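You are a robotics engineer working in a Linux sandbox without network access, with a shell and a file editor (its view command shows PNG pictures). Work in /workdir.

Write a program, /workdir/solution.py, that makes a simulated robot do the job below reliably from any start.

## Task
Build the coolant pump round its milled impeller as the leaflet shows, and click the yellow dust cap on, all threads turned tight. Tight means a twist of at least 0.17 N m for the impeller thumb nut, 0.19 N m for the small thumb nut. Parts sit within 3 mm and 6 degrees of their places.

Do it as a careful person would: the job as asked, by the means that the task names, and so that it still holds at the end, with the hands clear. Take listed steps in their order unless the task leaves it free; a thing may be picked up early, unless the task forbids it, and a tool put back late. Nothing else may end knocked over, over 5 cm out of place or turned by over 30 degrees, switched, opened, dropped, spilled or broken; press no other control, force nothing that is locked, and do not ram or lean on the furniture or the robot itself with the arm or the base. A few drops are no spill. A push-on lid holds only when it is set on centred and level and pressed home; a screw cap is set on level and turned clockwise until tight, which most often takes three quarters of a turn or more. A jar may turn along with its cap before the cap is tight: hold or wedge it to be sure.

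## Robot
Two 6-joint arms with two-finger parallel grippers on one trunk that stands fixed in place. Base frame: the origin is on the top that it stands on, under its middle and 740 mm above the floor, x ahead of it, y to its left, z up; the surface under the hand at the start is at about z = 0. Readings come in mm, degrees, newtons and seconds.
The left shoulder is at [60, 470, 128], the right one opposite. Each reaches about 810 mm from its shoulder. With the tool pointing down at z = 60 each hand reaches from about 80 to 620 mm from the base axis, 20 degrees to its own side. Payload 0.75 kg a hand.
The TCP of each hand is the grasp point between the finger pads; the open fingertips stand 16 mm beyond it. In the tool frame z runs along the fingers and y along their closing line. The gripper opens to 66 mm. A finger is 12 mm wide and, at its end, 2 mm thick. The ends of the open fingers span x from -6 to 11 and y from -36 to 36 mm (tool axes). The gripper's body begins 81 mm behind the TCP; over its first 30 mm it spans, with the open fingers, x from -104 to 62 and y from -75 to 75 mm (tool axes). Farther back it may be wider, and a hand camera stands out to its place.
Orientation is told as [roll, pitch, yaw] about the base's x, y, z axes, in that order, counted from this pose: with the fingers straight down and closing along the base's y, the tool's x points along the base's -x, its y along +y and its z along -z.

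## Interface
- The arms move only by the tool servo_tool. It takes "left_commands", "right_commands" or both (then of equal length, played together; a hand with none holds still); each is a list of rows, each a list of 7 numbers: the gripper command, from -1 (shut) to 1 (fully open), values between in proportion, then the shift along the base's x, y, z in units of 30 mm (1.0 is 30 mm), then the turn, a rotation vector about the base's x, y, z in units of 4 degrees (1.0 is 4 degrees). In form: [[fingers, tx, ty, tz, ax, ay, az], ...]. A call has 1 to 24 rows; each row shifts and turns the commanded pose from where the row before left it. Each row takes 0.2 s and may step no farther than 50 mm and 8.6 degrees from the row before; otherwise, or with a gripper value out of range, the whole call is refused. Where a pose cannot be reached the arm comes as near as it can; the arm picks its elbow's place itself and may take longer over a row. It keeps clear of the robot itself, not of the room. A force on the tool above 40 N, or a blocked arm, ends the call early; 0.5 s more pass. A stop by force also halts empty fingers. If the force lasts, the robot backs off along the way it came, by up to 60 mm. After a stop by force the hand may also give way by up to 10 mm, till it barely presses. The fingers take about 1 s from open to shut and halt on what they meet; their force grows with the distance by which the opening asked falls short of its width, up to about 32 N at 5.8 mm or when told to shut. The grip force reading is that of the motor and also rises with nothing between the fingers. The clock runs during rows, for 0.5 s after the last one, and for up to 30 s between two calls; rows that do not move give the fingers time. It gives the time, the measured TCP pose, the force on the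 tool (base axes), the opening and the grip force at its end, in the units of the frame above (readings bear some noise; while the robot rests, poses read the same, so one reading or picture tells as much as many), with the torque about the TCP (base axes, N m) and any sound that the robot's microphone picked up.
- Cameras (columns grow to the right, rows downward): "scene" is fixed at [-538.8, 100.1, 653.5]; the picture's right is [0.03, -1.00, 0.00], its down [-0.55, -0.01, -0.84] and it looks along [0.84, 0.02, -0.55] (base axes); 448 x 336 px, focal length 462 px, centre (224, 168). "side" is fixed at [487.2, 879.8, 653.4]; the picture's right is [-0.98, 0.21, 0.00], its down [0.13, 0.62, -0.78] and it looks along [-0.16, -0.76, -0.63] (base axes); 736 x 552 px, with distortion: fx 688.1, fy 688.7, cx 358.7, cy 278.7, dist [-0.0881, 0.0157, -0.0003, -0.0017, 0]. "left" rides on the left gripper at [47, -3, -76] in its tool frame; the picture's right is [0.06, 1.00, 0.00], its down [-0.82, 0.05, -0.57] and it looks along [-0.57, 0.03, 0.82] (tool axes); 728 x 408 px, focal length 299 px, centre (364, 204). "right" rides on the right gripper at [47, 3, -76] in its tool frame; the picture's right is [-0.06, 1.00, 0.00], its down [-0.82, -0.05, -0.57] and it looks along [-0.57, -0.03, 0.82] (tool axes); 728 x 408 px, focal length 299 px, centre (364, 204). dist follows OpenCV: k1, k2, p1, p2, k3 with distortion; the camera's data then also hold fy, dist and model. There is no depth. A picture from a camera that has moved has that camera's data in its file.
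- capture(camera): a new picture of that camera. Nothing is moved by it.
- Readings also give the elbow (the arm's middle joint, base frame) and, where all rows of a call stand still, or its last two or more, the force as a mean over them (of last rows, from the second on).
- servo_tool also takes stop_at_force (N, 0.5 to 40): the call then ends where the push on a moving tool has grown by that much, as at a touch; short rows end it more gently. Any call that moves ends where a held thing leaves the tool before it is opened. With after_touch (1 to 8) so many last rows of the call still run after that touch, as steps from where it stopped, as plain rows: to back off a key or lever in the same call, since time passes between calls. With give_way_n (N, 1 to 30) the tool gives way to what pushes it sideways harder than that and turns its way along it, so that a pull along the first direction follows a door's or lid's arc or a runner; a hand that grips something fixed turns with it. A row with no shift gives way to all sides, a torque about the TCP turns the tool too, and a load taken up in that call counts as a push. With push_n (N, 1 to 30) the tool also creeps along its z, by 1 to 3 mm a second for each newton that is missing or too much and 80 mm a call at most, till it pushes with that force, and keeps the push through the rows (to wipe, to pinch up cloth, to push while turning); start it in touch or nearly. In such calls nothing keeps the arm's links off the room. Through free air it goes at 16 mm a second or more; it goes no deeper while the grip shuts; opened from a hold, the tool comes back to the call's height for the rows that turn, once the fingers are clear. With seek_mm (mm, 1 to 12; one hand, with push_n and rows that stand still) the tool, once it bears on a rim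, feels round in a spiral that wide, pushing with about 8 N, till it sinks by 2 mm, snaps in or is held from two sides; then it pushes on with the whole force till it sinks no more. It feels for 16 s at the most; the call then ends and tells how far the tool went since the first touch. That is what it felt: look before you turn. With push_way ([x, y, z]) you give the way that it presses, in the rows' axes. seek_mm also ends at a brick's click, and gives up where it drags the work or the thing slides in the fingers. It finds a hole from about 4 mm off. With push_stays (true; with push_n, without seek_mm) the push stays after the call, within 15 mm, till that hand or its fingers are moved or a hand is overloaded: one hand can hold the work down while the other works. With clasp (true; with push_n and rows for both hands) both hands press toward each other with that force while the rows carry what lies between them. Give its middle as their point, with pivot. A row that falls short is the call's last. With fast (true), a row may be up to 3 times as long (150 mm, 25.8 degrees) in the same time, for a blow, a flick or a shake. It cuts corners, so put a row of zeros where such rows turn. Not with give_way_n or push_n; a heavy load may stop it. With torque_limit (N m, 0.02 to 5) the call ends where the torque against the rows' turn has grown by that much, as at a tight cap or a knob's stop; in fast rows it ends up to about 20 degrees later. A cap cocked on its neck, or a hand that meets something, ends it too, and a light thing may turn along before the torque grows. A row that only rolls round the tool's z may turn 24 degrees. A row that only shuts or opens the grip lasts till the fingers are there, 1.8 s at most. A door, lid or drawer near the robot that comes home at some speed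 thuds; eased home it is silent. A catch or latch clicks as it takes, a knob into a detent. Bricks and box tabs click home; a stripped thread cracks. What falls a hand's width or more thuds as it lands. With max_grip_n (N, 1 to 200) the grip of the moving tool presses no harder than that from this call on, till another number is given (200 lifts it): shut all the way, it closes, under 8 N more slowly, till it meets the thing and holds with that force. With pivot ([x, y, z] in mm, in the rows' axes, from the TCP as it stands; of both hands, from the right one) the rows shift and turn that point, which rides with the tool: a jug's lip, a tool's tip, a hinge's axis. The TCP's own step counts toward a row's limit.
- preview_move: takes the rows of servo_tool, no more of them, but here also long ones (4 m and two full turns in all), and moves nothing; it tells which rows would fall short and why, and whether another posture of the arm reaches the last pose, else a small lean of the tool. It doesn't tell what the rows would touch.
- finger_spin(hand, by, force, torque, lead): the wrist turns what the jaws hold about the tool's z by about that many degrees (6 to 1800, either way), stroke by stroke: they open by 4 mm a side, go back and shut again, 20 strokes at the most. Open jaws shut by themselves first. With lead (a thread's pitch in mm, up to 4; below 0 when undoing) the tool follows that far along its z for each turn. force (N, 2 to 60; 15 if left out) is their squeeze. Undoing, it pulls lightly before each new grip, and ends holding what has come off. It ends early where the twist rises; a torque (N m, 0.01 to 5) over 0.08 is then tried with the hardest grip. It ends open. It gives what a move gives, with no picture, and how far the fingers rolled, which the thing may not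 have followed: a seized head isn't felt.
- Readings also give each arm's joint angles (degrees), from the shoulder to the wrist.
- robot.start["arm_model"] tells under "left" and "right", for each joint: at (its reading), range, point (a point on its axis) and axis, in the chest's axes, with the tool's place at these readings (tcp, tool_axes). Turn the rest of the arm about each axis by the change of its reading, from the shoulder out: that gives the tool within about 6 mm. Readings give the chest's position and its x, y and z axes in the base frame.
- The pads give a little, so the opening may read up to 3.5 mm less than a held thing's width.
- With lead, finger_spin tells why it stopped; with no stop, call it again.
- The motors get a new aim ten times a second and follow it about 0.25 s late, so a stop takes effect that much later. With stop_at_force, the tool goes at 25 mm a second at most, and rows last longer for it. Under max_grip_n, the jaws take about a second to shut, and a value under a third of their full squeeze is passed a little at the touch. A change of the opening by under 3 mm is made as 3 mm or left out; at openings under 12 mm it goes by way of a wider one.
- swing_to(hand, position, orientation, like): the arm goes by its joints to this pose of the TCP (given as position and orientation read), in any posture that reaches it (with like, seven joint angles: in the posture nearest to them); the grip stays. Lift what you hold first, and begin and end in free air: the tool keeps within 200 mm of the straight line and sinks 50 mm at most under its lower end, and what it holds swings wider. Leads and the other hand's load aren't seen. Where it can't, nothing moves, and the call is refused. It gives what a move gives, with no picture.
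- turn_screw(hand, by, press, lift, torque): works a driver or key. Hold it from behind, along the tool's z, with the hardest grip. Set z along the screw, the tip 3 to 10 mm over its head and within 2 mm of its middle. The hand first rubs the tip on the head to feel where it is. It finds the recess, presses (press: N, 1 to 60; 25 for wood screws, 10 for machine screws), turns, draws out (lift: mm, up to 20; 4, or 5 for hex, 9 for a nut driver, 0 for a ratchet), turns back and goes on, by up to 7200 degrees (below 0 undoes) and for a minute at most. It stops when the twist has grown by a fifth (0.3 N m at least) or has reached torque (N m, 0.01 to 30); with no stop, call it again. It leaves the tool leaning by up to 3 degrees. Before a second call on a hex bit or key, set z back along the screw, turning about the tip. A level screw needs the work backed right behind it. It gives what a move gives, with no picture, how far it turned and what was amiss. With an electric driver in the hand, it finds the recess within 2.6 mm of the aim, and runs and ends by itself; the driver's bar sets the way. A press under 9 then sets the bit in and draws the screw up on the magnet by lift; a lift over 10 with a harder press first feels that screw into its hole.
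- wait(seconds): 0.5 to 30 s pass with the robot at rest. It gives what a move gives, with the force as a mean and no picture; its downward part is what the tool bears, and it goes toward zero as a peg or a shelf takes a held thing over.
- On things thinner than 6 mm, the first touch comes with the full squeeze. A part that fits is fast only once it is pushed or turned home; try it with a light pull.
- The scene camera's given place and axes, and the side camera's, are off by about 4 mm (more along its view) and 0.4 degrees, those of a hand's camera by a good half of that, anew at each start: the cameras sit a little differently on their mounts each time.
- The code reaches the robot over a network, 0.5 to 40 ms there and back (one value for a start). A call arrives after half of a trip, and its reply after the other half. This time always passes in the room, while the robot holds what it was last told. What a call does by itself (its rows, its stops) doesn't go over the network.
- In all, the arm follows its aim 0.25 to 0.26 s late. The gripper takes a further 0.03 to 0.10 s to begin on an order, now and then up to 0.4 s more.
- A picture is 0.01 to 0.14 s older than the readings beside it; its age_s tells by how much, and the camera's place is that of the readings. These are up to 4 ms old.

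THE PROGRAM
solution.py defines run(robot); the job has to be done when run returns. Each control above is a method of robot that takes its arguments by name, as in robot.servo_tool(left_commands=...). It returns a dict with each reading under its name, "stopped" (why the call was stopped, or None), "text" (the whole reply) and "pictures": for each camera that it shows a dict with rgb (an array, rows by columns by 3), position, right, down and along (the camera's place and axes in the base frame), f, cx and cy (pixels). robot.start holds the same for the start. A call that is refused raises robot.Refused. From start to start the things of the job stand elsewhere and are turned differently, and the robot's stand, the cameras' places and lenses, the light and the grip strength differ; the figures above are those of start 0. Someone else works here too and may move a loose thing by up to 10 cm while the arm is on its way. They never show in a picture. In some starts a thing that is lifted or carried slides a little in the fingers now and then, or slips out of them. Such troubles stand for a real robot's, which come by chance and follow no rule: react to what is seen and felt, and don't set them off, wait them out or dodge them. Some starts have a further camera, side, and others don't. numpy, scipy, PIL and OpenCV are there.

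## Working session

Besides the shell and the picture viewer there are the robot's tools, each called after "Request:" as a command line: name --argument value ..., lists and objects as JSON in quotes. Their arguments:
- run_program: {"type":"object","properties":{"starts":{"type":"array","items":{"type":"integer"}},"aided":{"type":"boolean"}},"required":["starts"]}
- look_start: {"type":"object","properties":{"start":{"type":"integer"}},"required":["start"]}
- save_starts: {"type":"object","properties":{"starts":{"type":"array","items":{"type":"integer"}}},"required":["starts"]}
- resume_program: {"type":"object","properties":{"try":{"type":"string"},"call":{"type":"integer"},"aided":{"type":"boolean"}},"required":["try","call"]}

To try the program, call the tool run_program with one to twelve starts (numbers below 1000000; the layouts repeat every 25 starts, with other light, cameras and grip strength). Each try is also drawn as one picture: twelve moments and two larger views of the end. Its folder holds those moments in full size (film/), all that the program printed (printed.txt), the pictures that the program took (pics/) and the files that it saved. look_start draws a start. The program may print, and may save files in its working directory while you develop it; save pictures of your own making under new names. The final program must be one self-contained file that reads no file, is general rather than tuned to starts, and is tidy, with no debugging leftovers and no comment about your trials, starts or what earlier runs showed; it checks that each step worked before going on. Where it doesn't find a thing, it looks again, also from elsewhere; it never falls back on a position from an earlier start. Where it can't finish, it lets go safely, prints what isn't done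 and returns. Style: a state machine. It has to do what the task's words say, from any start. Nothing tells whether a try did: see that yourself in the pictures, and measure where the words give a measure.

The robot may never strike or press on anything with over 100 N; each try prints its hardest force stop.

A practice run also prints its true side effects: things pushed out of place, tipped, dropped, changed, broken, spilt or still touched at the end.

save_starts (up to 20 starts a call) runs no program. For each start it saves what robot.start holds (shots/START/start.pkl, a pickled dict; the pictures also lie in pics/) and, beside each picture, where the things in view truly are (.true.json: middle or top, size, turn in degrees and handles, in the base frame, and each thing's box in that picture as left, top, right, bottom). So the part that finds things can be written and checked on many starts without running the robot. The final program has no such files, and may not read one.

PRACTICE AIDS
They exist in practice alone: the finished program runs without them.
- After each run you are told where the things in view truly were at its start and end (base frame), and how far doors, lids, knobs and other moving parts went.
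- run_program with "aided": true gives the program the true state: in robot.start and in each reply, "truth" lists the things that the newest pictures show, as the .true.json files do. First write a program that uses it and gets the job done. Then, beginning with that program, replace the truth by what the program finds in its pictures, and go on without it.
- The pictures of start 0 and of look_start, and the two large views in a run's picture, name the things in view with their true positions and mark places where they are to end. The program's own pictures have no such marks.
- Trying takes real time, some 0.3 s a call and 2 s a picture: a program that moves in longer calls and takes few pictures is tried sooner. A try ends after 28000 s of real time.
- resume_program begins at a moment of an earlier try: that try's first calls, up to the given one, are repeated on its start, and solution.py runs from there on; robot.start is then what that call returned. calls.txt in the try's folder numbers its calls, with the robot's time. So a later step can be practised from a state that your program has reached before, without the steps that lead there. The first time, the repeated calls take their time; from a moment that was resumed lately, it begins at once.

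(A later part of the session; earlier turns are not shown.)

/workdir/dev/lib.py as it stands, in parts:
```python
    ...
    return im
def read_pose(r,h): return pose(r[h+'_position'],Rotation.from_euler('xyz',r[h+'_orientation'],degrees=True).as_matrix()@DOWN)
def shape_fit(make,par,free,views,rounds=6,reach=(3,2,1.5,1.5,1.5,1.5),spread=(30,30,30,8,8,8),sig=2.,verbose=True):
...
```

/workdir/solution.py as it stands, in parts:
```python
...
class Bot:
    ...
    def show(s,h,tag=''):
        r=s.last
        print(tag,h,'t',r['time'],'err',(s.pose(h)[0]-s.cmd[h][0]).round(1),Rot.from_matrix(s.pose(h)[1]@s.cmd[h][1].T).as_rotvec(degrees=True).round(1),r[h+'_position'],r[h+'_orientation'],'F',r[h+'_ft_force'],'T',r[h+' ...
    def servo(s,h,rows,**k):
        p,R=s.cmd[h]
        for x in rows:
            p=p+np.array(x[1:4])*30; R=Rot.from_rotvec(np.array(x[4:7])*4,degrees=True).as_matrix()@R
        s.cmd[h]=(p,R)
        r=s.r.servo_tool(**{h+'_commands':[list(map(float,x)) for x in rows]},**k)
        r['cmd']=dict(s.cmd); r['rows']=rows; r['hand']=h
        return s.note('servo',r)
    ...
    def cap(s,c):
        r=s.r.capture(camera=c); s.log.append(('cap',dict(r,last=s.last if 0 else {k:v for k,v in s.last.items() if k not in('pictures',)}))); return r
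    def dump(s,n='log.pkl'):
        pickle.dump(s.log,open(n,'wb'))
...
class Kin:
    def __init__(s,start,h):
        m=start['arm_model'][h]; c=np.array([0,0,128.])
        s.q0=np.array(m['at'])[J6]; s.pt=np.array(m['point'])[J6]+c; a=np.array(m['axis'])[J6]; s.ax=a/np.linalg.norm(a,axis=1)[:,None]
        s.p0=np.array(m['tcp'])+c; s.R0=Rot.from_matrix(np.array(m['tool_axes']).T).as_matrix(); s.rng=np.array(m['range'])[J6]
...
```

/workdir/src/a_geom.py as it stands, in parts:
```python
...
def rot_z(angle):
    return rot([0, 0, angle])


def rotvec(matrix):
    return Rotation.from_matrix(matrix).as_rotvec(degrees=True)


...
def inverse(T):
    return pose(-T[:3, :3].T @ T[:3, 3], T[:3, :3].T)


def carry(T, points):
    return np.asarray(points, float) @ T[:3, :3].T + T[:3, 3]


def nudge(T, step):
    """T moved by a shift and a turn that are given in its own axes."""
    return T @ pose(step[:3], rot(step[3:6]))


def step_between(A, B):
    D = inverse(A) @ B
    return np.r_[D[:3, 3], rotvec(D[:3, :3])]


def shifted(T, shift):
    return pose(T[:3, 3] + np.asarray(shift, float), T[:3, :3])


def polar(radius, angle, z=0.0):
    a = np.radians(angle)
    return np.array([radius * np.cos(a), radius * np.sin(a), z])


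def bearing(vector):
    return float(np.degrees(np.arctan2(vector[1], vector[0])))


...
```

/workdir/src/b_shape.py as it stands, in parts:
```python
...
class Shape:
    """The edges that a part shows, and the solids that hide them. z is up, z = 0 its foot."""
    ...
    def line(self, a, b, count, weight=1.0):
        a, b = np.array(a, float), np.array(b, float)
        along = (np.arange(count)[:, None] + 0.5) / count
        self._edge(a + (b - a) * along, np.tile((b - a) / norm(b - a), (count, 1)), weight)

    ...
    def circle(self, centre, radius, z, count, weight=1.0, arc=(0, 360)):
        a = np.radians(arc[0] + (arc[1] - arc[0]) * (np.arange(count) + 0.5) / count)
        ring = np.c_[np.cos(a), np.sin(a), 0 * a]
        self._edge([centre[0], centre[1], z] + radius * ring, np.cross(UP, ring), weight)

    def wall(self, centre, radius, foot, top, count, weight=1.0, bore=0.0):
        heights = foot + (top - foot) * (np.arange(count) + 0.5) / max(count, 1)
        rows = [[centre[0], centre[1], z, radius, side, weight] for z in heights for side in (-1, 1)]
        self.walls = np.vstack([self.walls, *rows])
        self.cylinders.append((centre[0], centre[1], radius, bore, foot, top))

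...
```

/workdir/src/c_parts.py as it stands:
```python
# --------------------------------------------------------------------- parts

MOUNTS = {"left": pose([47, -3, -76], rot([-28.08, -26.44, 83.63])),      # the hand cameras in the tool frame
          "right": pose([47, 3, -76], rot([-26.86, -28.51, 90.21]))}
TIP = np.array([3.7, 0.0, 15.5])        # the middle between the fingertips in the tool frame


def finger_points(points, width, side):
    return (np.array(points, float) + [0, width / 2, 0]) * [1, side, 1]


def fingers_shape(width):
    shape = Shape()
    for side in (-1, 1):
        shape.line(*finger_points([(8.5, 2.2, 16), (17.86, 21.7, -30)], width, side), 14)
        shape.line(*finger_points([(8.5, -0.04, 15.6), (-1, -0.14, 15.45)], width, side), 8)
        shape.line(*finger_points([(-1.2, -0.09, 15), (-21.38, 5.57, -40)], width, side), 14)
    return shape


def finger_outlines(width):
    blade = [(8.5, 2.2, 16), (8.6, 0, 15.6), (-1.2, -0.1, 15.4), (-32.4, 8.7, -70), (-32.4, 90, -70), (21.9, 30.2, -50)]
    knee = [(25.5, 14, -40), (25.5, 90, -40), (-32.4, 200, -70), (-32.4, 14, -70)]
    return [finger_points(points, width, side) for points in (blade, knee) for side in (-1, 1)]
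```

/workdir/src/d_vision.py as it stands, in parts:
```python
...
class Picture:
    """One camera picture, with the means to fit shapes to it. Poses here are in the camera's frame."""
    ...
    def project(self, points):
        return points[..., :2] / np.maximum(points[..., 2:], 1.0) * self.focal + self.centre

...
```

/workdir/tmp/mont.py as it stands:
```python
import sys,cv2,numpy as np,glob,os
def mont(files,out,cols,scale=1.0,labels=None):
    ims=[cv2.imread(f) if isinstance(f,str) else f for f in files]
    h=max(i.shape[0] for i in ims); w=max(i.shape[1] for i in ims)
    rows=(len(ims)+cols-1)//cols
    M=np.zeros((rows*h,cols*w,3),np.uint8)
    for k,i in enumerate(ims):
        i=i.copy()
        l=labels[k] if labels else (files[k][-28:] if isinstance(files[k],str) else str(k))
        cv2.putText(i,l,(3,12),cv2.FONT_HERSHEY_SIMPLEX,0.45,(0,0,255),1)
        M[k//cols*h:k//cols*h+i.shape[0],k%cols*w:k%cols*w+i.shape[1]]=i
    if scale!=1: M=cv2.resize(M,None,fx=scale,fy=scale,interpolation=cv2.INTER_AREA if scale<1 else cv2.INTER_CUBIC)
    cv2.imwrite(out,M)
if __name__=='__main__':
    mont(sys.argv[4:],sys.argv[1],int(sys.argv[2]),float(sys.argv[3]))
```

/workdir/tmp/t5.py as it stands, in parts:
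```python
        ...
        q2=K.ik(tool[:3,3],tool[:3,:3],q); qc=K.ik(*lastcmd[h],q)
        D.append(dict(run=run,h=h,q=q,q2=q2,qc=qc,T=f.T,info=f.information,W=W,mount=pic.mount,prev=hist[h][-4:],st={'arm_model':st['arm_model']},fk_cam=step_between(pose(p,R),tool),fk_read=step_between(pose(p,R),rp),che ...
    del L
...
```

View /workdir/tmp/a.png

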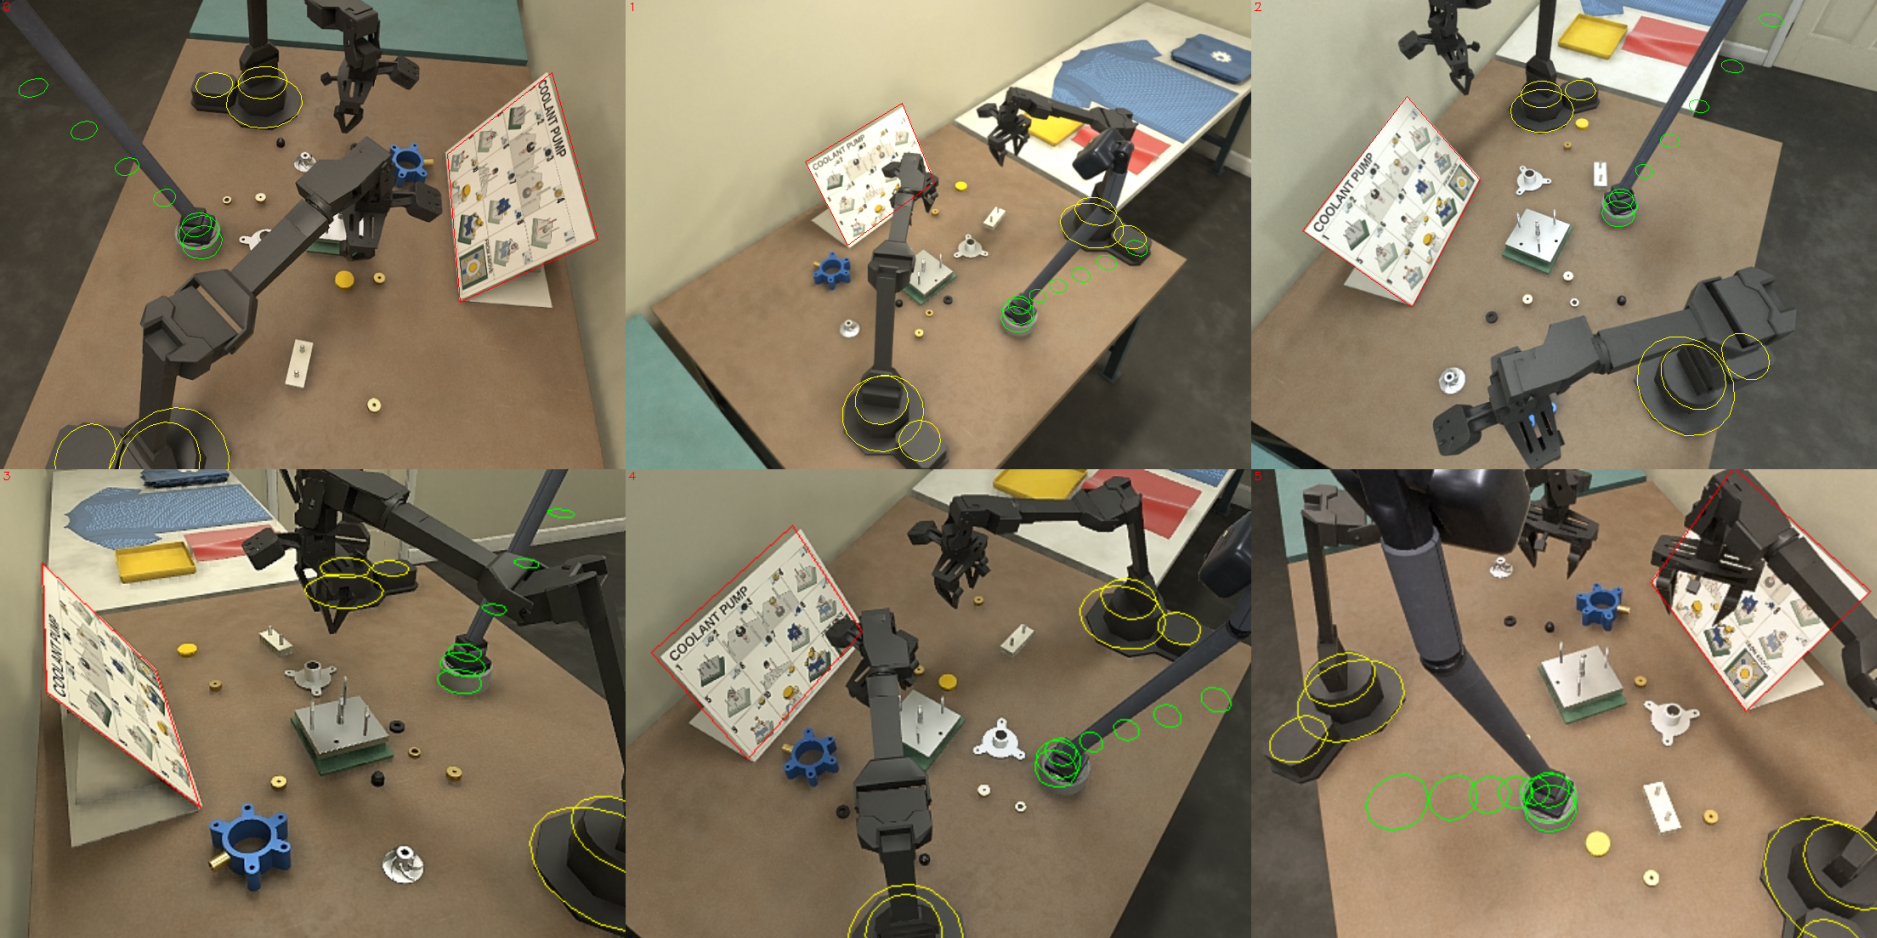

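```bash
cd /workdir; cat > tmp/t15.py <<'E'
exec(open('dev/lib.py').read())
for i,c,uvs in((24,'side',[(563.5,250.6),(485,340)]),(7,'scene',[(135,138),(207,222)]),(15,'scene',[(441,118),(340,192)]),(15,'side',[(30,25),(205,235)]),(6,'side',[(555,10),(445,205)])):
    s=pickle.load(open(f'shots/{i}/start.pkl','rb')); p=Picture(s['pictures'][c])
    for uv in uvs:
        d=p.camera[:3,:3]@p.ray(uv); o=p.camera[:3,3]; print(i,c,o-d*o[1]/d[1])
E
python3 tmp/t15.py
cat >> src/c_parts.py <<'E'
AXIS = (0, 0)
STUDS, STUD_CIRCLE, STUD_TOP = (90, 210, 330), 53.0, 101.0
HOLES, HOLE_CIRCLE = (150, 270), 52.0
PLATE, SHAFT_TOP = 39.0, 98.7
POCKETS, POCKET_FLOOR = (-25.0, 25.0), 4.0      # where the pins stand in their holder


def rectangle(x, y, z):
    return [(x, y, z), (-x, y, z), (-x, -y, z), (x, -y, z)]


def pedestal_shape():
    shape = Shape()
    shape.outline(rectangle(62, 64, PLATE), 14)
    shape.outline(rectangle(62, 64, 25), 6, 0.3)
    shape.outline(rectangle(79.5, 66.8, 6), 6, 0.3)
    shape.box(AXIS, 0, 62, 64, 25, PLATE)
    shape.box(AXIS, 0, 79.5, 66.8, 0, 6)
    for angle in HOLES:
        shape.circle(polar(HOLE_CIRCLE, angle), 4.2, PLATE, 10)
    for angle in STUDS:
        shape.wall(polar(STUD_CIRCLE, angle), 2.76, PLATE, STUD_TOP - 1, 8)
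        shape.circle(polar(STUD_CIRCLE, angle), 2.0, STUD_TOP - 0.2, 6, 0.7)
    shape.wall(AXIS, 5.9, PLATE, 57, 3)
    shape.circle(AXIS, 5.9, PLATE, 10, 0.5)
    shape.circle(AXIS, 5.9, 57, 10, 0.5)
    shape.wall(AXIS, 5.55, 57, 83, 3, 0.3)
    shape.wall(AXIS, 3.93, 83, SHAFT_TOP - 1, 3)
    shape.circle(AXIS, 3.0, SHAFT_TOP, 8)
    return shape


def ring_shape(radius, bore, foot, top, rim=None):
    shape = Shape()
    shape.circle(AXIS, rim or radius, top - 0.4, 28)
    shape.circle(AXIS, bore, top, 16)
    shape.circle(AXIS, radius, foot + 0.4, 28, 0.5)
    shape.wall(AXIS, radius, foot, top - 0.4, 2, bore=bore)
    return shape


def pin_shape():
    shape = Shape()
    shape.wall(AXIS, 3.95, 1, 39, 10)
    shape.circle(AXIS, 2.85, 40, 10)
    shape.circle(AXIS, 3.95, 1, 12, 0.7)
    return shape


def holder_shape():
    shape = Shape()
    shape.outline(rectangle(45, 18, 20), 10)
    shape.outline(rectangle(45, 18, 0), 6, 0.4)
    shape.box(AXIS, 0, 45, 18, 0, 20)
    for x in POCKETS:
        shape.circle((x, 0), 4.8, 20, 10, 0.3)
    return shape


def impeller_shape():
    shape = Shape()
    shape.circle(AXIS, 28, 2, 36, 0.7)
    shape.circle(AXIS, 10.5, 31, 24)
    shape.outline([polar(5.95, angle, 31) for angle in range(0, 360, 60)], 4)
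    shape.wall(AXIS, 28, 0, 2, 0)
    shape.wall(AXIS, 22, 2, 11, 0)
    shape.wall(AXIS, 10.5, 22, 31, 2, 0.5, bore=5)
    shape.wall(AXIS, 10.5, 11, 22, 0)
    return shape


def impeller_nut_shape():
    shape = Shape()
    shape.circle(AXIS, 10.9, 0, 24)
    for radius, foot, top, count in ((10.9, 0, 11.6, 3), (8, 11.6, 17.2, 0), (3, 17.2, 20.4, 0)):
        shape.wall(AXIS, radius, foot, top, count)
        shape.circle(AXIS, radius, top, int(2 * radius) + 4, 0.6)
    return shape


def eared_shape(ears, bore, top):
    """A disc with rounded ears, each given by its angle, reach, half width and hole."""
    shape, radius = Shape(), 38.0
    for (angle, reach, half, hole), (later, _, later_half, _) in zip(ears, ears[1:] + ears[:1]):
        arc = (angle + np.degrees(np.arcsin(half / radius)),
               angle + (later - angle) % 360 - np.degrees(np.arcsin(later_half / radius)))
        for z, count, weight in ((top, 8, 1.0), (0, 6, 0.4)):
            shape.circle(polar(reach, angle), half, z, count, weight, (angle - 90, angle + 90))
            shape.circle(AXIS, radius, z, 2 + int((arc[1] - arc[0]) / 12), weight, arc)
            for side in (polar(half, angle + 90), polar(half, angle - 90)):
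                shape.line(polar(37, angle, z) + side, polar(reach, angle, z) + side, count // 2, weight)
        shape.circle(polar(reach, angle), hole, top, 8)
        shape.wall(polar(reach, angle), half, 0, top, int(top // 12), 0.5, bore=hole)
        shape.box(polar((reach - hole + 35) / 2, angle), angle, (reach - hole - 35) / 2, half, 0, top)
    shape.wall(AXIS, radius, 0, top, int(top // 12), 0.5, bore=bore)
    return shape


def casing_shape():
    ears = [(angle, STUD_CIRCLE, 9.5, 3.5) for angle in STUDS] + [(angle, HOLE_CIRCLE, 9.0, 4.55) for angle in HOLES]
    shape = eared_shape(sorted(ears), 30, 40)
    shape.circle(AXIS, 30, 40, 30)
    shape.circle(AXIS, 30, 0, 20, 0.4)
    return shape


def cover_shape():
    shape = eared_shape([(angle, STUD_CIRCLE, 9.5, 3.5) for angle in STUDS], 12.75, 8)
    shape.wall(AXIS, 17.5, 8, 37.5, 4, 0.5, bore=12.75)
    shape.circle(AXIS, 17.5, 8, 16, 0.3)
    shape.circle(AXIS, 16.9, 38, 20, 0.5)
    shape.circle(AXIS, 12.75, 38, 20)
    return shape


def cap_shape():
    shape = Shape()
    shape.circle(AXIS, 20.4, 12, 36)
    shape.circle(AXIS, 20.4, 0, 36, 0.6)
    shape.wall(AXIS, 20.4, 0, 12, 2)
    return shape


class Kind:
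    """A kind of part: its looks, its size and where the fingertips take it."""

    def __init__(self, name, shape, colours, radius, height, period, width, grip_z, squeeze):
        self.name, self.shape, self.colours, self.radius, self.height = name, shape, colours, radius, height
        self.period = period        # the turn after which it looks the same; 0 for a round part
        self.width, self.grip_z, self.squeeze = width, grip_z, squeeze


SEAL = Kind("shaft seal", ring_shape(13.9, 6.1, 0, 9), {"black"}, 14, 9, 0, 28, 2.5, 12)
SPACER = Kind("bronze spacer", ring_shape(10.2, 6.0, 0, 9), {"yellow", "white"}, 10.5, 9, 0, 21, 2.5, 200)
PIN = Kind("dowel pin", pin_shape(), {"white"}, 4, 40, 0, 8, 26, 200)
IMPELLER = Kind("impeller", impeller_shape(), {"white"}, 28, 31, 60, 21, 23, 200)
IMPELLER_NUT = Kind("impeller thumb nut", impeller_nut_shape(), {"black"}, 11, 21, 0, 22, 3.5, 200)
CASING = Kind("casing", casing_shape(), {"blue"}, 64, 40, 360, 8, 22, 200)
COVER = Kind("inlet cover", cover_shape(), {"white"}, 62.5, 38, 120, 35, 22, 200)
NUT = Kind("small thumb nut", ring_shape(12.2, 3.15, 5.2, 16, 11.9), {"yellow", "white"}, 12.5, 16, 0, 25, 7.5, 200)
CAP = Kind("dust cap", cap_shape(), {"yellow"}, 20.5, 13, 0, 41, 4, 12)
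HOLDER = Kind("dowel holder", holder_shape(), {"white"}, 48, 44, 180, 36, 8, 200)
PEDESTAL = Kind("pedestal", pedestal_shape(), {"green"}, 100, STUD_TOP, 360, 0, 0, 0)


E
cat > src/e_arm.py <<'E'
# ---------------------------------------------------------------------- arms

def spin(axis, angles):
    """Turns about the y (1) or z (2) axis, for an array of angles."""
    i, j = (axis + 1) % 3, (axis + 2) % 3
    a = np.radians(angles)
    R = np.zeros(a.shape + (3, 3))
    R[..., axis, axis] = 1
    R[..., i, i] = R[..., j, j] = np.cos(a)
    R[..., j, i] = np.sin(a)
    R[..., i, j] = -np.sin(a)
    return R


class Linkage:
    """An arm's ideal geometry. Its angles are waist, shoulder, elbow, roll, pitch and twist."""

    def __init__(self, model, chest):
        points = np.array(model["point"], float)
        self.shoulder = points[1] + chest
        upper = points[3] - points[1]
        self.upper = rot([0, -model["at"][1], 0]) @ [np.hypot(*upper[:2]) * np.sign(model["at"][1] + 11.2), 0, upper[2]]
        self.fore, self.hand = norm(points[5] - points[3]), norm(model["tcp"] - points[5])

    def joints(self, angles):
        """The elbow, the wrist and the tool's pose, for one set of angles or many."""
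        a = np.moveaxis(np.asarray(angles, float), -1, 0)
        waist = spin(2, a[0])
        forearm = waist @ spin(1, a[1] + a[2])
        elbow = self.shoulder + waist @ spin(1, a[1]) @ self.upper
        wrist = elbow + self.fore * forearm[..., 2]
        T = np.zeros(a[0].shape + (4, 4))
        T[..., :3, :3] = forearm @ spin(2, a[3]) @ spin(1, a[4]) @ spin(2, a[5])
        T[..., :3, 3], T[..., 3, 3] = wrist + self.hand * T[..., :3, 2], 1
        return elbow, wrist, T

    def forward(self, angles):
        return self.joints(angles)[2]

    def solve(self, T):
        """The angles for one pose or many; out of reach, the arm is stretched toward it."""
        x, y, z = np.moveaxis(T[..., :3, 3] - self.hand * T[..., :3, 2] - self.shoulder, -1, 0)
        span, upper, crook = np.sqrt(x * x + y * y + z * z), norm(self.upper), bearing(self.upper[::-2])
        bend = np.arccos(np.clip((span ** 2 - upper ** 2 - self.fore ** 2) / (2 * upper * self.fore), -1, 1))
        lean = np.arctan2(np.hypot(x, y), z) - np.arctan2(self.fore * np.sin(bend), upper + self.fore * np.cos(bend))
        waist, shoulder, elbow = np.degrees(np.arctan2(y, x)), np.degrees(lean) - crook, np.degrees(bend) + crook
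        R = np.swapaxes(spin(2, waist) @ spin(1, shoulder + elbow), -1, -2) @ T[..., :3, :3]
        wrist = np.degrees([np.arctan2(R[..., 1, 2], R[..., 0, 2]), np.arccos(np.clip(R[..., 2, 2], -1, 1)),
                            np.arctan2(R[..., 2, 1], -R[..., 2, 0])])
        return np.stack([waist, shoulder, elbow, *wrist], -1)


class Calibration:
    """A Kalman filter that learns, from pictures of the pedestal, where it stands and how the arms err.

    For each arm: six offsets of the joints, six of its foot, and six for the coarseness of the present
    readings. Then the pedestal's x, y and turn.
    """

    COARSE = 0.045
    SPREAD = [1.0, 0.5, 0.5, 2.0, 2.0, 4.0] + [1.2, 1.2, 1.0, 0.2, 0.2, 0.2] + [COARSE] * 6
    DRIFT = [0.01] * 6 + [0.03] * 3 + [0.005] * 3 + [0] * 6

    def __init__(self):
        self.state = np.zeros(39)
        self.doubt = np.diag(np.r_[self.SPREAD, self.SPREAD, 50, 50, 20] ** 2)

    def errors(self, arm, state=None):
        part = (self.state if state is None else state)[18 * arm.number:]
        foot = pose(arm.linkage.shoulder)
        return part[:6] + part[12:18], nudge(foot, part[6:12]) @ inverse(foot)

    def pedestal(self, state=None):
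        x, y, turn = (self.state if state is None else state)[36:]
        return pose([x, y, 0], rot_z(turn))

    def forget(self, numbers, values, spreads):
        self.state[numbers] = values
        self.doubt[numbers, :] = self.doubt[:, numbers] = 0
        self.doubt[numbers, numbers] = np.square(spreads)

    def pedestal_anew(self, T):
        self.forget([36, 37, 38], [T[0, 3], T[1, 3], bearing(T[:3, 0])], [50, 50, 20])

    def joints_moved(self, arm, moved):
        self.forget(18 * arm.number + 12 + np.flatnonzero(moved), 0, self.COARSE)

    def learn(self, arm, fit, gate):
        """Takes in a fit of the pedestal, unless it is too unlikely. Tells whether it did."""
        def miss(state):
            offsets, foot = self.errors(arm, state)
            camera = foot @ arm.linkage.forward(arm.angles + offsets) @ arm.mount
            return step_between(fit.T, inverse(camera) @ self.pedestal(state))

        noise = 2 * np.linalg.inv(fit.information) + np.diag([0.12, 0.12, 0.2, 0.06, 0.06, 0.04]) ** 2
        doubt = self.doubt + np.diag(np.r_[self.DRIFT, self.DRIFT, 0.05, 0.05, 0.03] ** 2)
        state, J = self.state, np.zeros((6, 39))
        for _ in range(3):
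            now = miss(state)
            for i in np.r_[18 * arm.number + np.arange(18), 36:39]:
                J[:, i] = (miss(state + 0.01 * (np.arange(39) == i)) - now) / 0.01
            news, weight = J @ (state - self.state) - now, np.linalg.inv(J @ doubt @ J.T + noise)
            gain = doubt @ J.T @ weight
            state = self.state + gain @ news
        arm.surprise = news @ weight @ news
        if arm.surprise > gate:
            return False
        self.state, self.doubt = state, doubt - gain @ J @ doubt
        self.doubt = (self.doubt + self.doubt.T) / 2
        return True


class Arm:
    """One arm. Poses are true ones, as far as the calibration knows; angles are those of the motors.

    A joint with friction rests short of its aim. lead is how far each aim lies ahead of its joint,
    play how far it must before the joint moves.
    """

    FINE = np.array([0.05, 0.12, 0.06, 0.07, 0.07, 0.15])
    OPEN = 66.0

    def __init__(self, robot, hand, calibration):
        self.robot, self.hand, self.calibration = robot, hand, calibration
        self.number = list(MOUNTS).index(hand)
        self.linkage = Linkage(robot.start["arm_model"][hand], np.array(robot.start["chest position"], float))
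        self.play = np.array([0.18, 1.0, 0.5, 0.25, 0.3, 0.25])
        self.lead, self.angles, self.opening = np.zeros(6), np.zeros(6), self.OPEN
        self.take_readings(robot.start)
        self.mount = MOUNTS[hand]

    def take_readings(self, reply):
        axes = Rotation.from_euler("xyz", reply[self.hand + "_orientation"], degrees=True).as_matrix() @ DOWN
        before, self.angles = self.angles, self.linkage.solve(pose(reply[self.hand + "_position"], axes))
        self.calibration.joints_moved(self, np.abs(self.angles - before) > self.FINE)
        self.width, self.force = reply[self.hand + "_width"], np.array(reply[self.hand + "_ft_force"], float)
        self.reply = reply
        return self.angles - before

    def pose_at(self, angles):
        offsets, foot = self.calibration.errors(self)
        return foot @ self.linkage.forward(angles + offsets)

    def angles_for(self, T):
        offsets, foot = self.calibration.errors(self)
        return self.linkage.solve(inverse(foot) @ T) - offsets

    @property
    def pose(self):
        return self.pose_at(self.angles)

    def look(self):
        return self.mounted(Picture(self.robot.capture(camera=self.hand)["pictures"][self.hand]))

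    def mounted(self, picture):
        """Gives a picture of this hand's camera its place, and masks the fingers."""
        picture.camera = self.pose @ self.mount
        covered = np.zeros_like(picture.free)
        for outline in finger_outlines(self.width):
            cv2.fillPoly(covered, [np.round(picture.project(carry(inverse(self.mount), outline))).astype(np.int32)], 1)
        picture.free = 1 - cv2.dilate(covered, np.ones((7, 7), np.uint8))
        return picture

    def find_mount(self, picture):
        """Finds from the fingers' outlines how the camera sits on the hand."""
        fit = picture.fit(fingers_shape(self.width), inverse(MOUNTS[self.hand]), (2, 2, 2, 0.25, 0.25, 0.25),
                          reaches=(20, 10, 5, 2.5, 1.5))
        if fit.share > 0.7:
            self.mount = inverse(fit.T)
        return fit.share > 0.7

    def aim(self, aims, **options):
        """Sends a row for each set of aims. Tells whether all of them ran."""
        aims = np.array(aims, float)
        for first in range(0, len(aims), 24):
            batch = np.vstack([self.angles + self.lead, aims[first:first + 24]])
            poses = self.linkage.forward(batch)
            rows = [[self.opening / 33 - 1, *((B[:3, 3] - A[:3, 3]) / 30), *(rotvec(B[:3, :3] @ A[:3, :3].T) / 4)]
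                    for A, B in zip(poses, poses[1:])]
            reply = self.robot.servo_tool(**{self.hand + "_commands": np.array(rows).tolist()}, **options)
            self.take_readings(reply)
            self.lead = batch[-1] - self.angles
            if reply["stopped"]:
                self.lead = np.zeros(6)
                return False
        return True
E
cat > dev/build.sh <<'E'
#!/bin/bash
# build.sh [extra files]: concatenates the sources (and an experiment) into solution.py
cd /workdir; cat src/*.py "$@" > solution.py; python3 -c "import ast;ast.parse(open('solution.py').read())"
E
chmod +x dev/build.sh
cat > dev/x_fric.py <<'E'
import pickle
def run(robot):
    np.set_printoptions(suppress=True,precision=2,linewidth=200)
    cal=Calibration(); log=[]
    for hand,spots in(('left',[(276,120,200),(240,14,170),(250,400,90),(540,250,70)]),('right',[(200,-150,110),(60,-300,100)])):
        arm=Arm(robot,hand,cal); home=arm.angles.copy()
        def go(t,step=3):
            a=arm.angles+arm.lead; n=int(np.ceil(np.abs((t-a)*[1,1.2,1,.6,.6,.5]).max()/step)); arm.aim(np.linspace(a,t,n+1)[1:])
        for s in spots:
            T=pose(s,rot_z(bearing(np.array(s)-arm.linkage.shoulder))@DOWN)
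            up=arm.linkage.solve(shifted(T,[0,0,60])); go(up); c=arm.linkage.solve(T); go(c)
            cur=c.copy(); D=np.array([.2,1.15,.6,.3,.35,.3]); rec=[]
            def step(d,n=1,rest=0):
                nonlocal cur
                arm.aim([cur+d*(k+1)/n for k in range(n)]+[cur+d]*rest); cur=cur+d; rec.append((cur.copy(),arm.angles.copy(),arm.force.copy(),arm.reply['time'],arm.reply['stopped']))
            sg=np.array([1,1,-1,1,1,1])
            step(sg*(D+.6),3); step(0*D); step(0*D,1,8)
            for k in range(14): step(-sg*D/4)
            for k in range(14): step(sg*D/4)
            for k in range(2):
                step(-sg*(2*D+.5),2); step(0*D); step(sg*(2*D+.5),2); step(0*D)
            for k in range(6): step(sg*.06)
            log.append((hand,s,rec)); go(up)
        go(home)
    pickle.dump(log,open('log.pkl','wb'))
E
dev/build.sh dev/x_fric.py; python3 - <<'E'
exec(open('/workdir/dev/lib.py').read())
for i in (0,6,9,21):
  s=pickle.load(open(f'shots/{i}/start.pkl','rb'))
  for h in MOUNTS:
    L=Linkage(s['arm_model'][h],np.array(s['chest position'])); a=L.solve(read_pose(s,h)); print(L.upper,L.fore,L.hand,a,s[h+'_joint angles'],np.abs(L.forward(a)-read_pose(s,h)).max())
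E
```

```text
24 side [-162.58   -0.    543.51]
24 side [-47.69   0.   182.73]
7 scene [-166.38    0.    567.83]
7 scene [-28.51   0.   153.11]
15 scene [-184.68    0.    556.01]
15 scene [-64.22   0.   183.04]
15 side [-151.96    0.    535.3 ]
15 side [-30.12   0.   151.48]
6 side [-127.28    0.    547.85]
6 side [ -9.69   0.   159.76]
[ 59.54   0.   300.06] 299.9750822985136 199.80923402085298 [-49.6    2.94  81.21   0.1   96.43 -49.58] [49.5, 3.0, 0.0, 81.2, 0.0, 96.4, 49.4] 1.1368683772161603e-13
[ 59.6    0.   300.02] 299.9340260790696 199.71452125471495 [ 52.71  22.7   53.47   0.01 104.47  52.61] [52.7, 22.8, 0.0, 53.4, 0.1, 104.6, 52.6] 1.1368683772161603e-13
[ 59.53   0.   300.  ] 299.99489995664925 199.71346975104106 [ -0.18  -2.96  82.9    0.1  100.76  -0.26] [0.1, -3.0, 0.0, 83.0, -0.1, 100.7, 0.2] 1.1368683772161603e-13
[ 59.52   0.   300.07] 299.9961333084145 199.70605899671645 [ 29.82 -10.62  90.47  -0.11 100.57  29.7 ] [29.8, -10.6, 0.0, 90.4, -0.1, 100.6, 29.7] 1.1368683772161603e-13
[ 59.57   0.   300.02] 299.9596472860975 199.71264356569918 [-25.19  -4.07  89.67   0.15  95.02 -25.17] [25.2, -4.1, 0.0, 89.6, -0.1, 95.1, 25.1] 2.842170943040401e-14
[ 59.57   0.   300.  ] 299.9426778569532 199.70485722685865 [  0.11 -19.17  90.71  -0.11 108.86  -0.13] [0.1, -19.2, 0.0, 90.7, -0.1, 108.9, -0.2] 5.684341886080802e-14
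[ 59.56   0.   300.05] 299.9743655714601 199.7053078914028 [ -0.16 -19.29  90.74   0.11 108.95   0.18] [0.1, -19.3, 0.0, 90.8, -0.1, 108.9, -0.2] 1.1368683772161603e-13
[ 59.53   0.   300.  ] 300.02628218207815 199.70913849896803 [ 36.2   -8.97  75.14  -0.1  114.38  36.16] [36.2, -8.9, 0.0, 75.1, -0.1, 114.4, 36.0] 1.1368683772161603e-13
```

```bash
cd /workdir && ls && ls src dev runs && cat src/a_geom.py src/b_shape.py
```

```text
dev
pics
runs
shots
solution.py
src
start0
tmp
dev:
base.py
build.sh
lib.py
shapes.py
x_fric.py

runs:
003_start0
004_start0
005_start0
006_start0
006_start14
006_start4

src:
a_geom.py
b_shape.py
c_parts.py
d_vision.py
e_arm.py
"""Builds the coolant pump with two soft arms, guided by the hand cameras.

Lengths are in mm, angles in degrees, poses are 4 x 4 matrices.
"""
import itertools

import cv2
import numpy as np
from scipy.spatial.transform import Rotation

# ------------------------------------------------------------------ geometry

DOWN = np.diag([-1.0, 1.0, -1.0])      # tool axes at roll = pitch = yaw = 0
UP = np.array([0.0, 0.0, 1.0])
norm = np.linalg.norm


def rot(vector):
    return cv2.Rodrigues(np.radians(np.asarray(vector, float)))[0]


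def rot_z(angle):
    return rot([0, 0, angle])


def rotvec(matrix):
    return Rotation.from_matrix(matrix).as_rotvec(degrees=True)


def pose(position=(0, 0, 0), axes=None):
    result = np.eye(4)
    result[:3, 3] = position
    if axes is not None:
        result[:3, :3] = axes
    return result


def inverse(T):
    return pose(-T[:3, :3].T @ T[:3, 3], T[:3, :3].T)


def carry(T, points):
    return np.asarray(points, float) @ T[:3, :3].T + T[:3, 3]


def nudge(T, step):
    """T moved by a shift and a turn that are given in its own axes."""
    return T @ pose(step[:3], rot(step[3:6]))


def step_between(A, B):
    D = inverse(A) @ B
    return np.r_[D[:3, 3], rotvec(D[:3, :3])]


def shifted(T, shift):
    return pose(T[:3, 3] + np.asarray(shift, float), T[:3, :3])


def polar(radius, angle, z=0.0):
    a = np.radians(angle)
    return np.array([radius * np.cos(a), radius * np.sin(a), z])


def bearing(vector):
    return float(np.degrees(np.arctan2(vector[1], vector[0])))


def wrap(angle, period=360.0):
    return (angle + period / 2) % period - period / 2


def tilt_of(T):
    return float(np.degrees(np.arccos(np.clip(T[2, 2], -1, 1))))


def righting(axis):
    """The least turn that makes an axis point straight up."""
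    normal = np.cross(axis, UP)
    return rot(normal / max(norm(normal), 1e-9) * np.degrees(np.arctan2(norm(normal), axis[2])))


# -------------------------------------------------------------------- shapes

class Shape:
    """The edges that a part shows, and the solids that hide them. z is up, z = 0 its foot."""

    def __init__(self):
        self.points = np.zeros((0, 3))
        self.tangents = np.zeros((0, 3))
        self.weights = np.zeros(0)
        self.walls = np.zeros((0, 6))       # x, y, z, radius, side, weight of a round wall's outline
        self.cylinders = []                 # x, y, outer radius, bore radius, foot, top
        self.boxes = []                     # x, y, turn, half length, half width, foot, top

    def _edge(self, points, tangents, weight):
        self.points = np.vstack([self.points, points])
        self.tangents = np.vstack([self.tangents, tangents])
        self.weights = np.r_[self.weights, np.full(len(points), weight)]

    def line(self, a, b, count, weight=1.0):
        a, b = np.array(a, float), np.array(b, float)
        along = (np.arange(count)[:, None] + 0.5) / count
        self._edge(a + (b - a) * along, np.tile((b - a) / norm(b - a), (count, 1)), weight)

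    def outline(self, corners, count, weight=1.0):
        for a, b in zip(corners, corners[1:] + corners[:1]):
            self.line(a, b, count, weight)

    def circle(self, centre, radius, z, count, weight=1.0, arc=(0, 360)):
        a = np.radians(arc[0] + (arc[1] - arc[0]) * (np.arange(count) + 0.5) / count)
        ring = np.c_[np.cos(a), np.sin(a), 0 * a]
        self._edge([centre[0], centre[1], z] + radius * ring, np.cross(UP, ring), weight)

    def wall(self, centre, radius, foot, top, count, weight=1.0, bore=0.0):
        heights = foot + (top - foot) * (np.arange(count) + 0.5) / max(count, 1)
        rows = [[centre[0], centre[1], z, radius, side, weight] for z in heights for side in (-1, 1)]
        self.walls = np.vstack([self.walls, *rows])
        self.cylinders.append((centre[0], centre[1], radius, bore, foot, top))

    def box(self, centre, turn, half_length, half_width, foot, top):
        self.boxes.append((centre[0], centre[1], turn, half_length, half_width, foot, top))

    def joined(self, other, turn=0.0, lift=0.0, at=(0, 0), weight=1.0):
        """This shape with another one standing on it."""
        T = pose([at[0], at[1], lift], rot_z(turn))
        both = Shape()
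        both.points = np.vstack([self.points, carry(T, other.points)])
        both.tangents = np.vstack([self.tangents, other.tangents @ T[:3, :3].T])
        both.weights = np.r_[self.weights, other.weights * weight]
        walls = np.c_[carry(T, other.walls[:, :3]), other.walls[:, 3:] * [1, 1, weight]]
        both.walls = np.vstack([self.walls, walls])
        both.cylinders = self.cylinders + [(*carry(T, [x, y, 0])[:2], r, bore, z0 + lift, z1 + lift)
                                           for x, y, r, bore, z0, z1 in other.cylinders]
        both.boxes = self.boxes + [(*carry(T, [x, y, 0])[:2], a + turn, hx, hy, z0 + lift, z1 + lift)
                                   for x, y, a, hx, hy, z0, z1 in other.boxes]
        return both

    def edges(self, eye):
        """Points, tangents and weights of all edges, with the outlines as seen from eye."""
        centre, radius, side = self.walls[:, :3], self.walls[:, 3], self.walls[:, 4]
        offset = eye[:2] - centre[:, :2]
        distance = np.maximum(norm(offset, axis=1), 1e-6)
        a = np.arctan2(offset[:, 1], offset[:, 0]) + side * np.arccos(np.minimum(radius / distance, 1))
        rim = centre + radius[:, None] * np.c_[np.cos(a), np.sin(a), 0 * a]
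        return (np.vstack([self.points, rim]), np.vstack([self.tangents, np.tile(UP, (len(rim), 1))]),
                np.r_[self.weights, self.walls[:, 5] * (distance > 1.5 * radius)])

    def hides(self, points, eye, margin=-0.25):
        """Which points lie behind a solid, grown by margin, as seen from eye."""
        ray = eye - points
        ray[np.abs(ray) < 1e-9] = 1e-9
        hidden = np.zeros(len(points), bool)

        def span(start, slope, low, high):
            a, b = (low - margin - start) / slope, (high + margin - start) / slope
            return np.maximum(np.minimum(a, b), 0), np.minimum(np.maximum(a, b), 1)

        flat = ray[:, :2]
        for x, y, radius, bore, foot, top in self.cylinders:
            t0, t1 = span(points[:, 2], ray[:, 2], foot, top)
            start = points[:, :2] - (x, y)
            nearest = np.clip(-(start * flat).sum(1) / (flat * flat).sum(1), t0, t1)
            r0, r1, least = (norm(start + flat * t[:, None], axis=1) for t in (t0, t1, nearest))
            hidden |= (t1 > t0) & (least < radius + margin) & (np.maximum(r0, r1) > bore - margin)
        for x, y, turn, half_length, half_width, foot, top in self.boxes:
            axes = rot_z(turn)
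            start, slope = (points - (x, y, 0)) @ axes, ray @ axes + 1e-12
            spans = [span(start[:, i], slope[:, i], low, high) for i, (low, high) in
                     enumerate([(-half_length, half_length), (-half_width, half_width), (foot, top)])]
            hidden |= np.min([s[1] for s in spans], 0) > np.max([s[0] for s in spans], 0)
        return hidden
```

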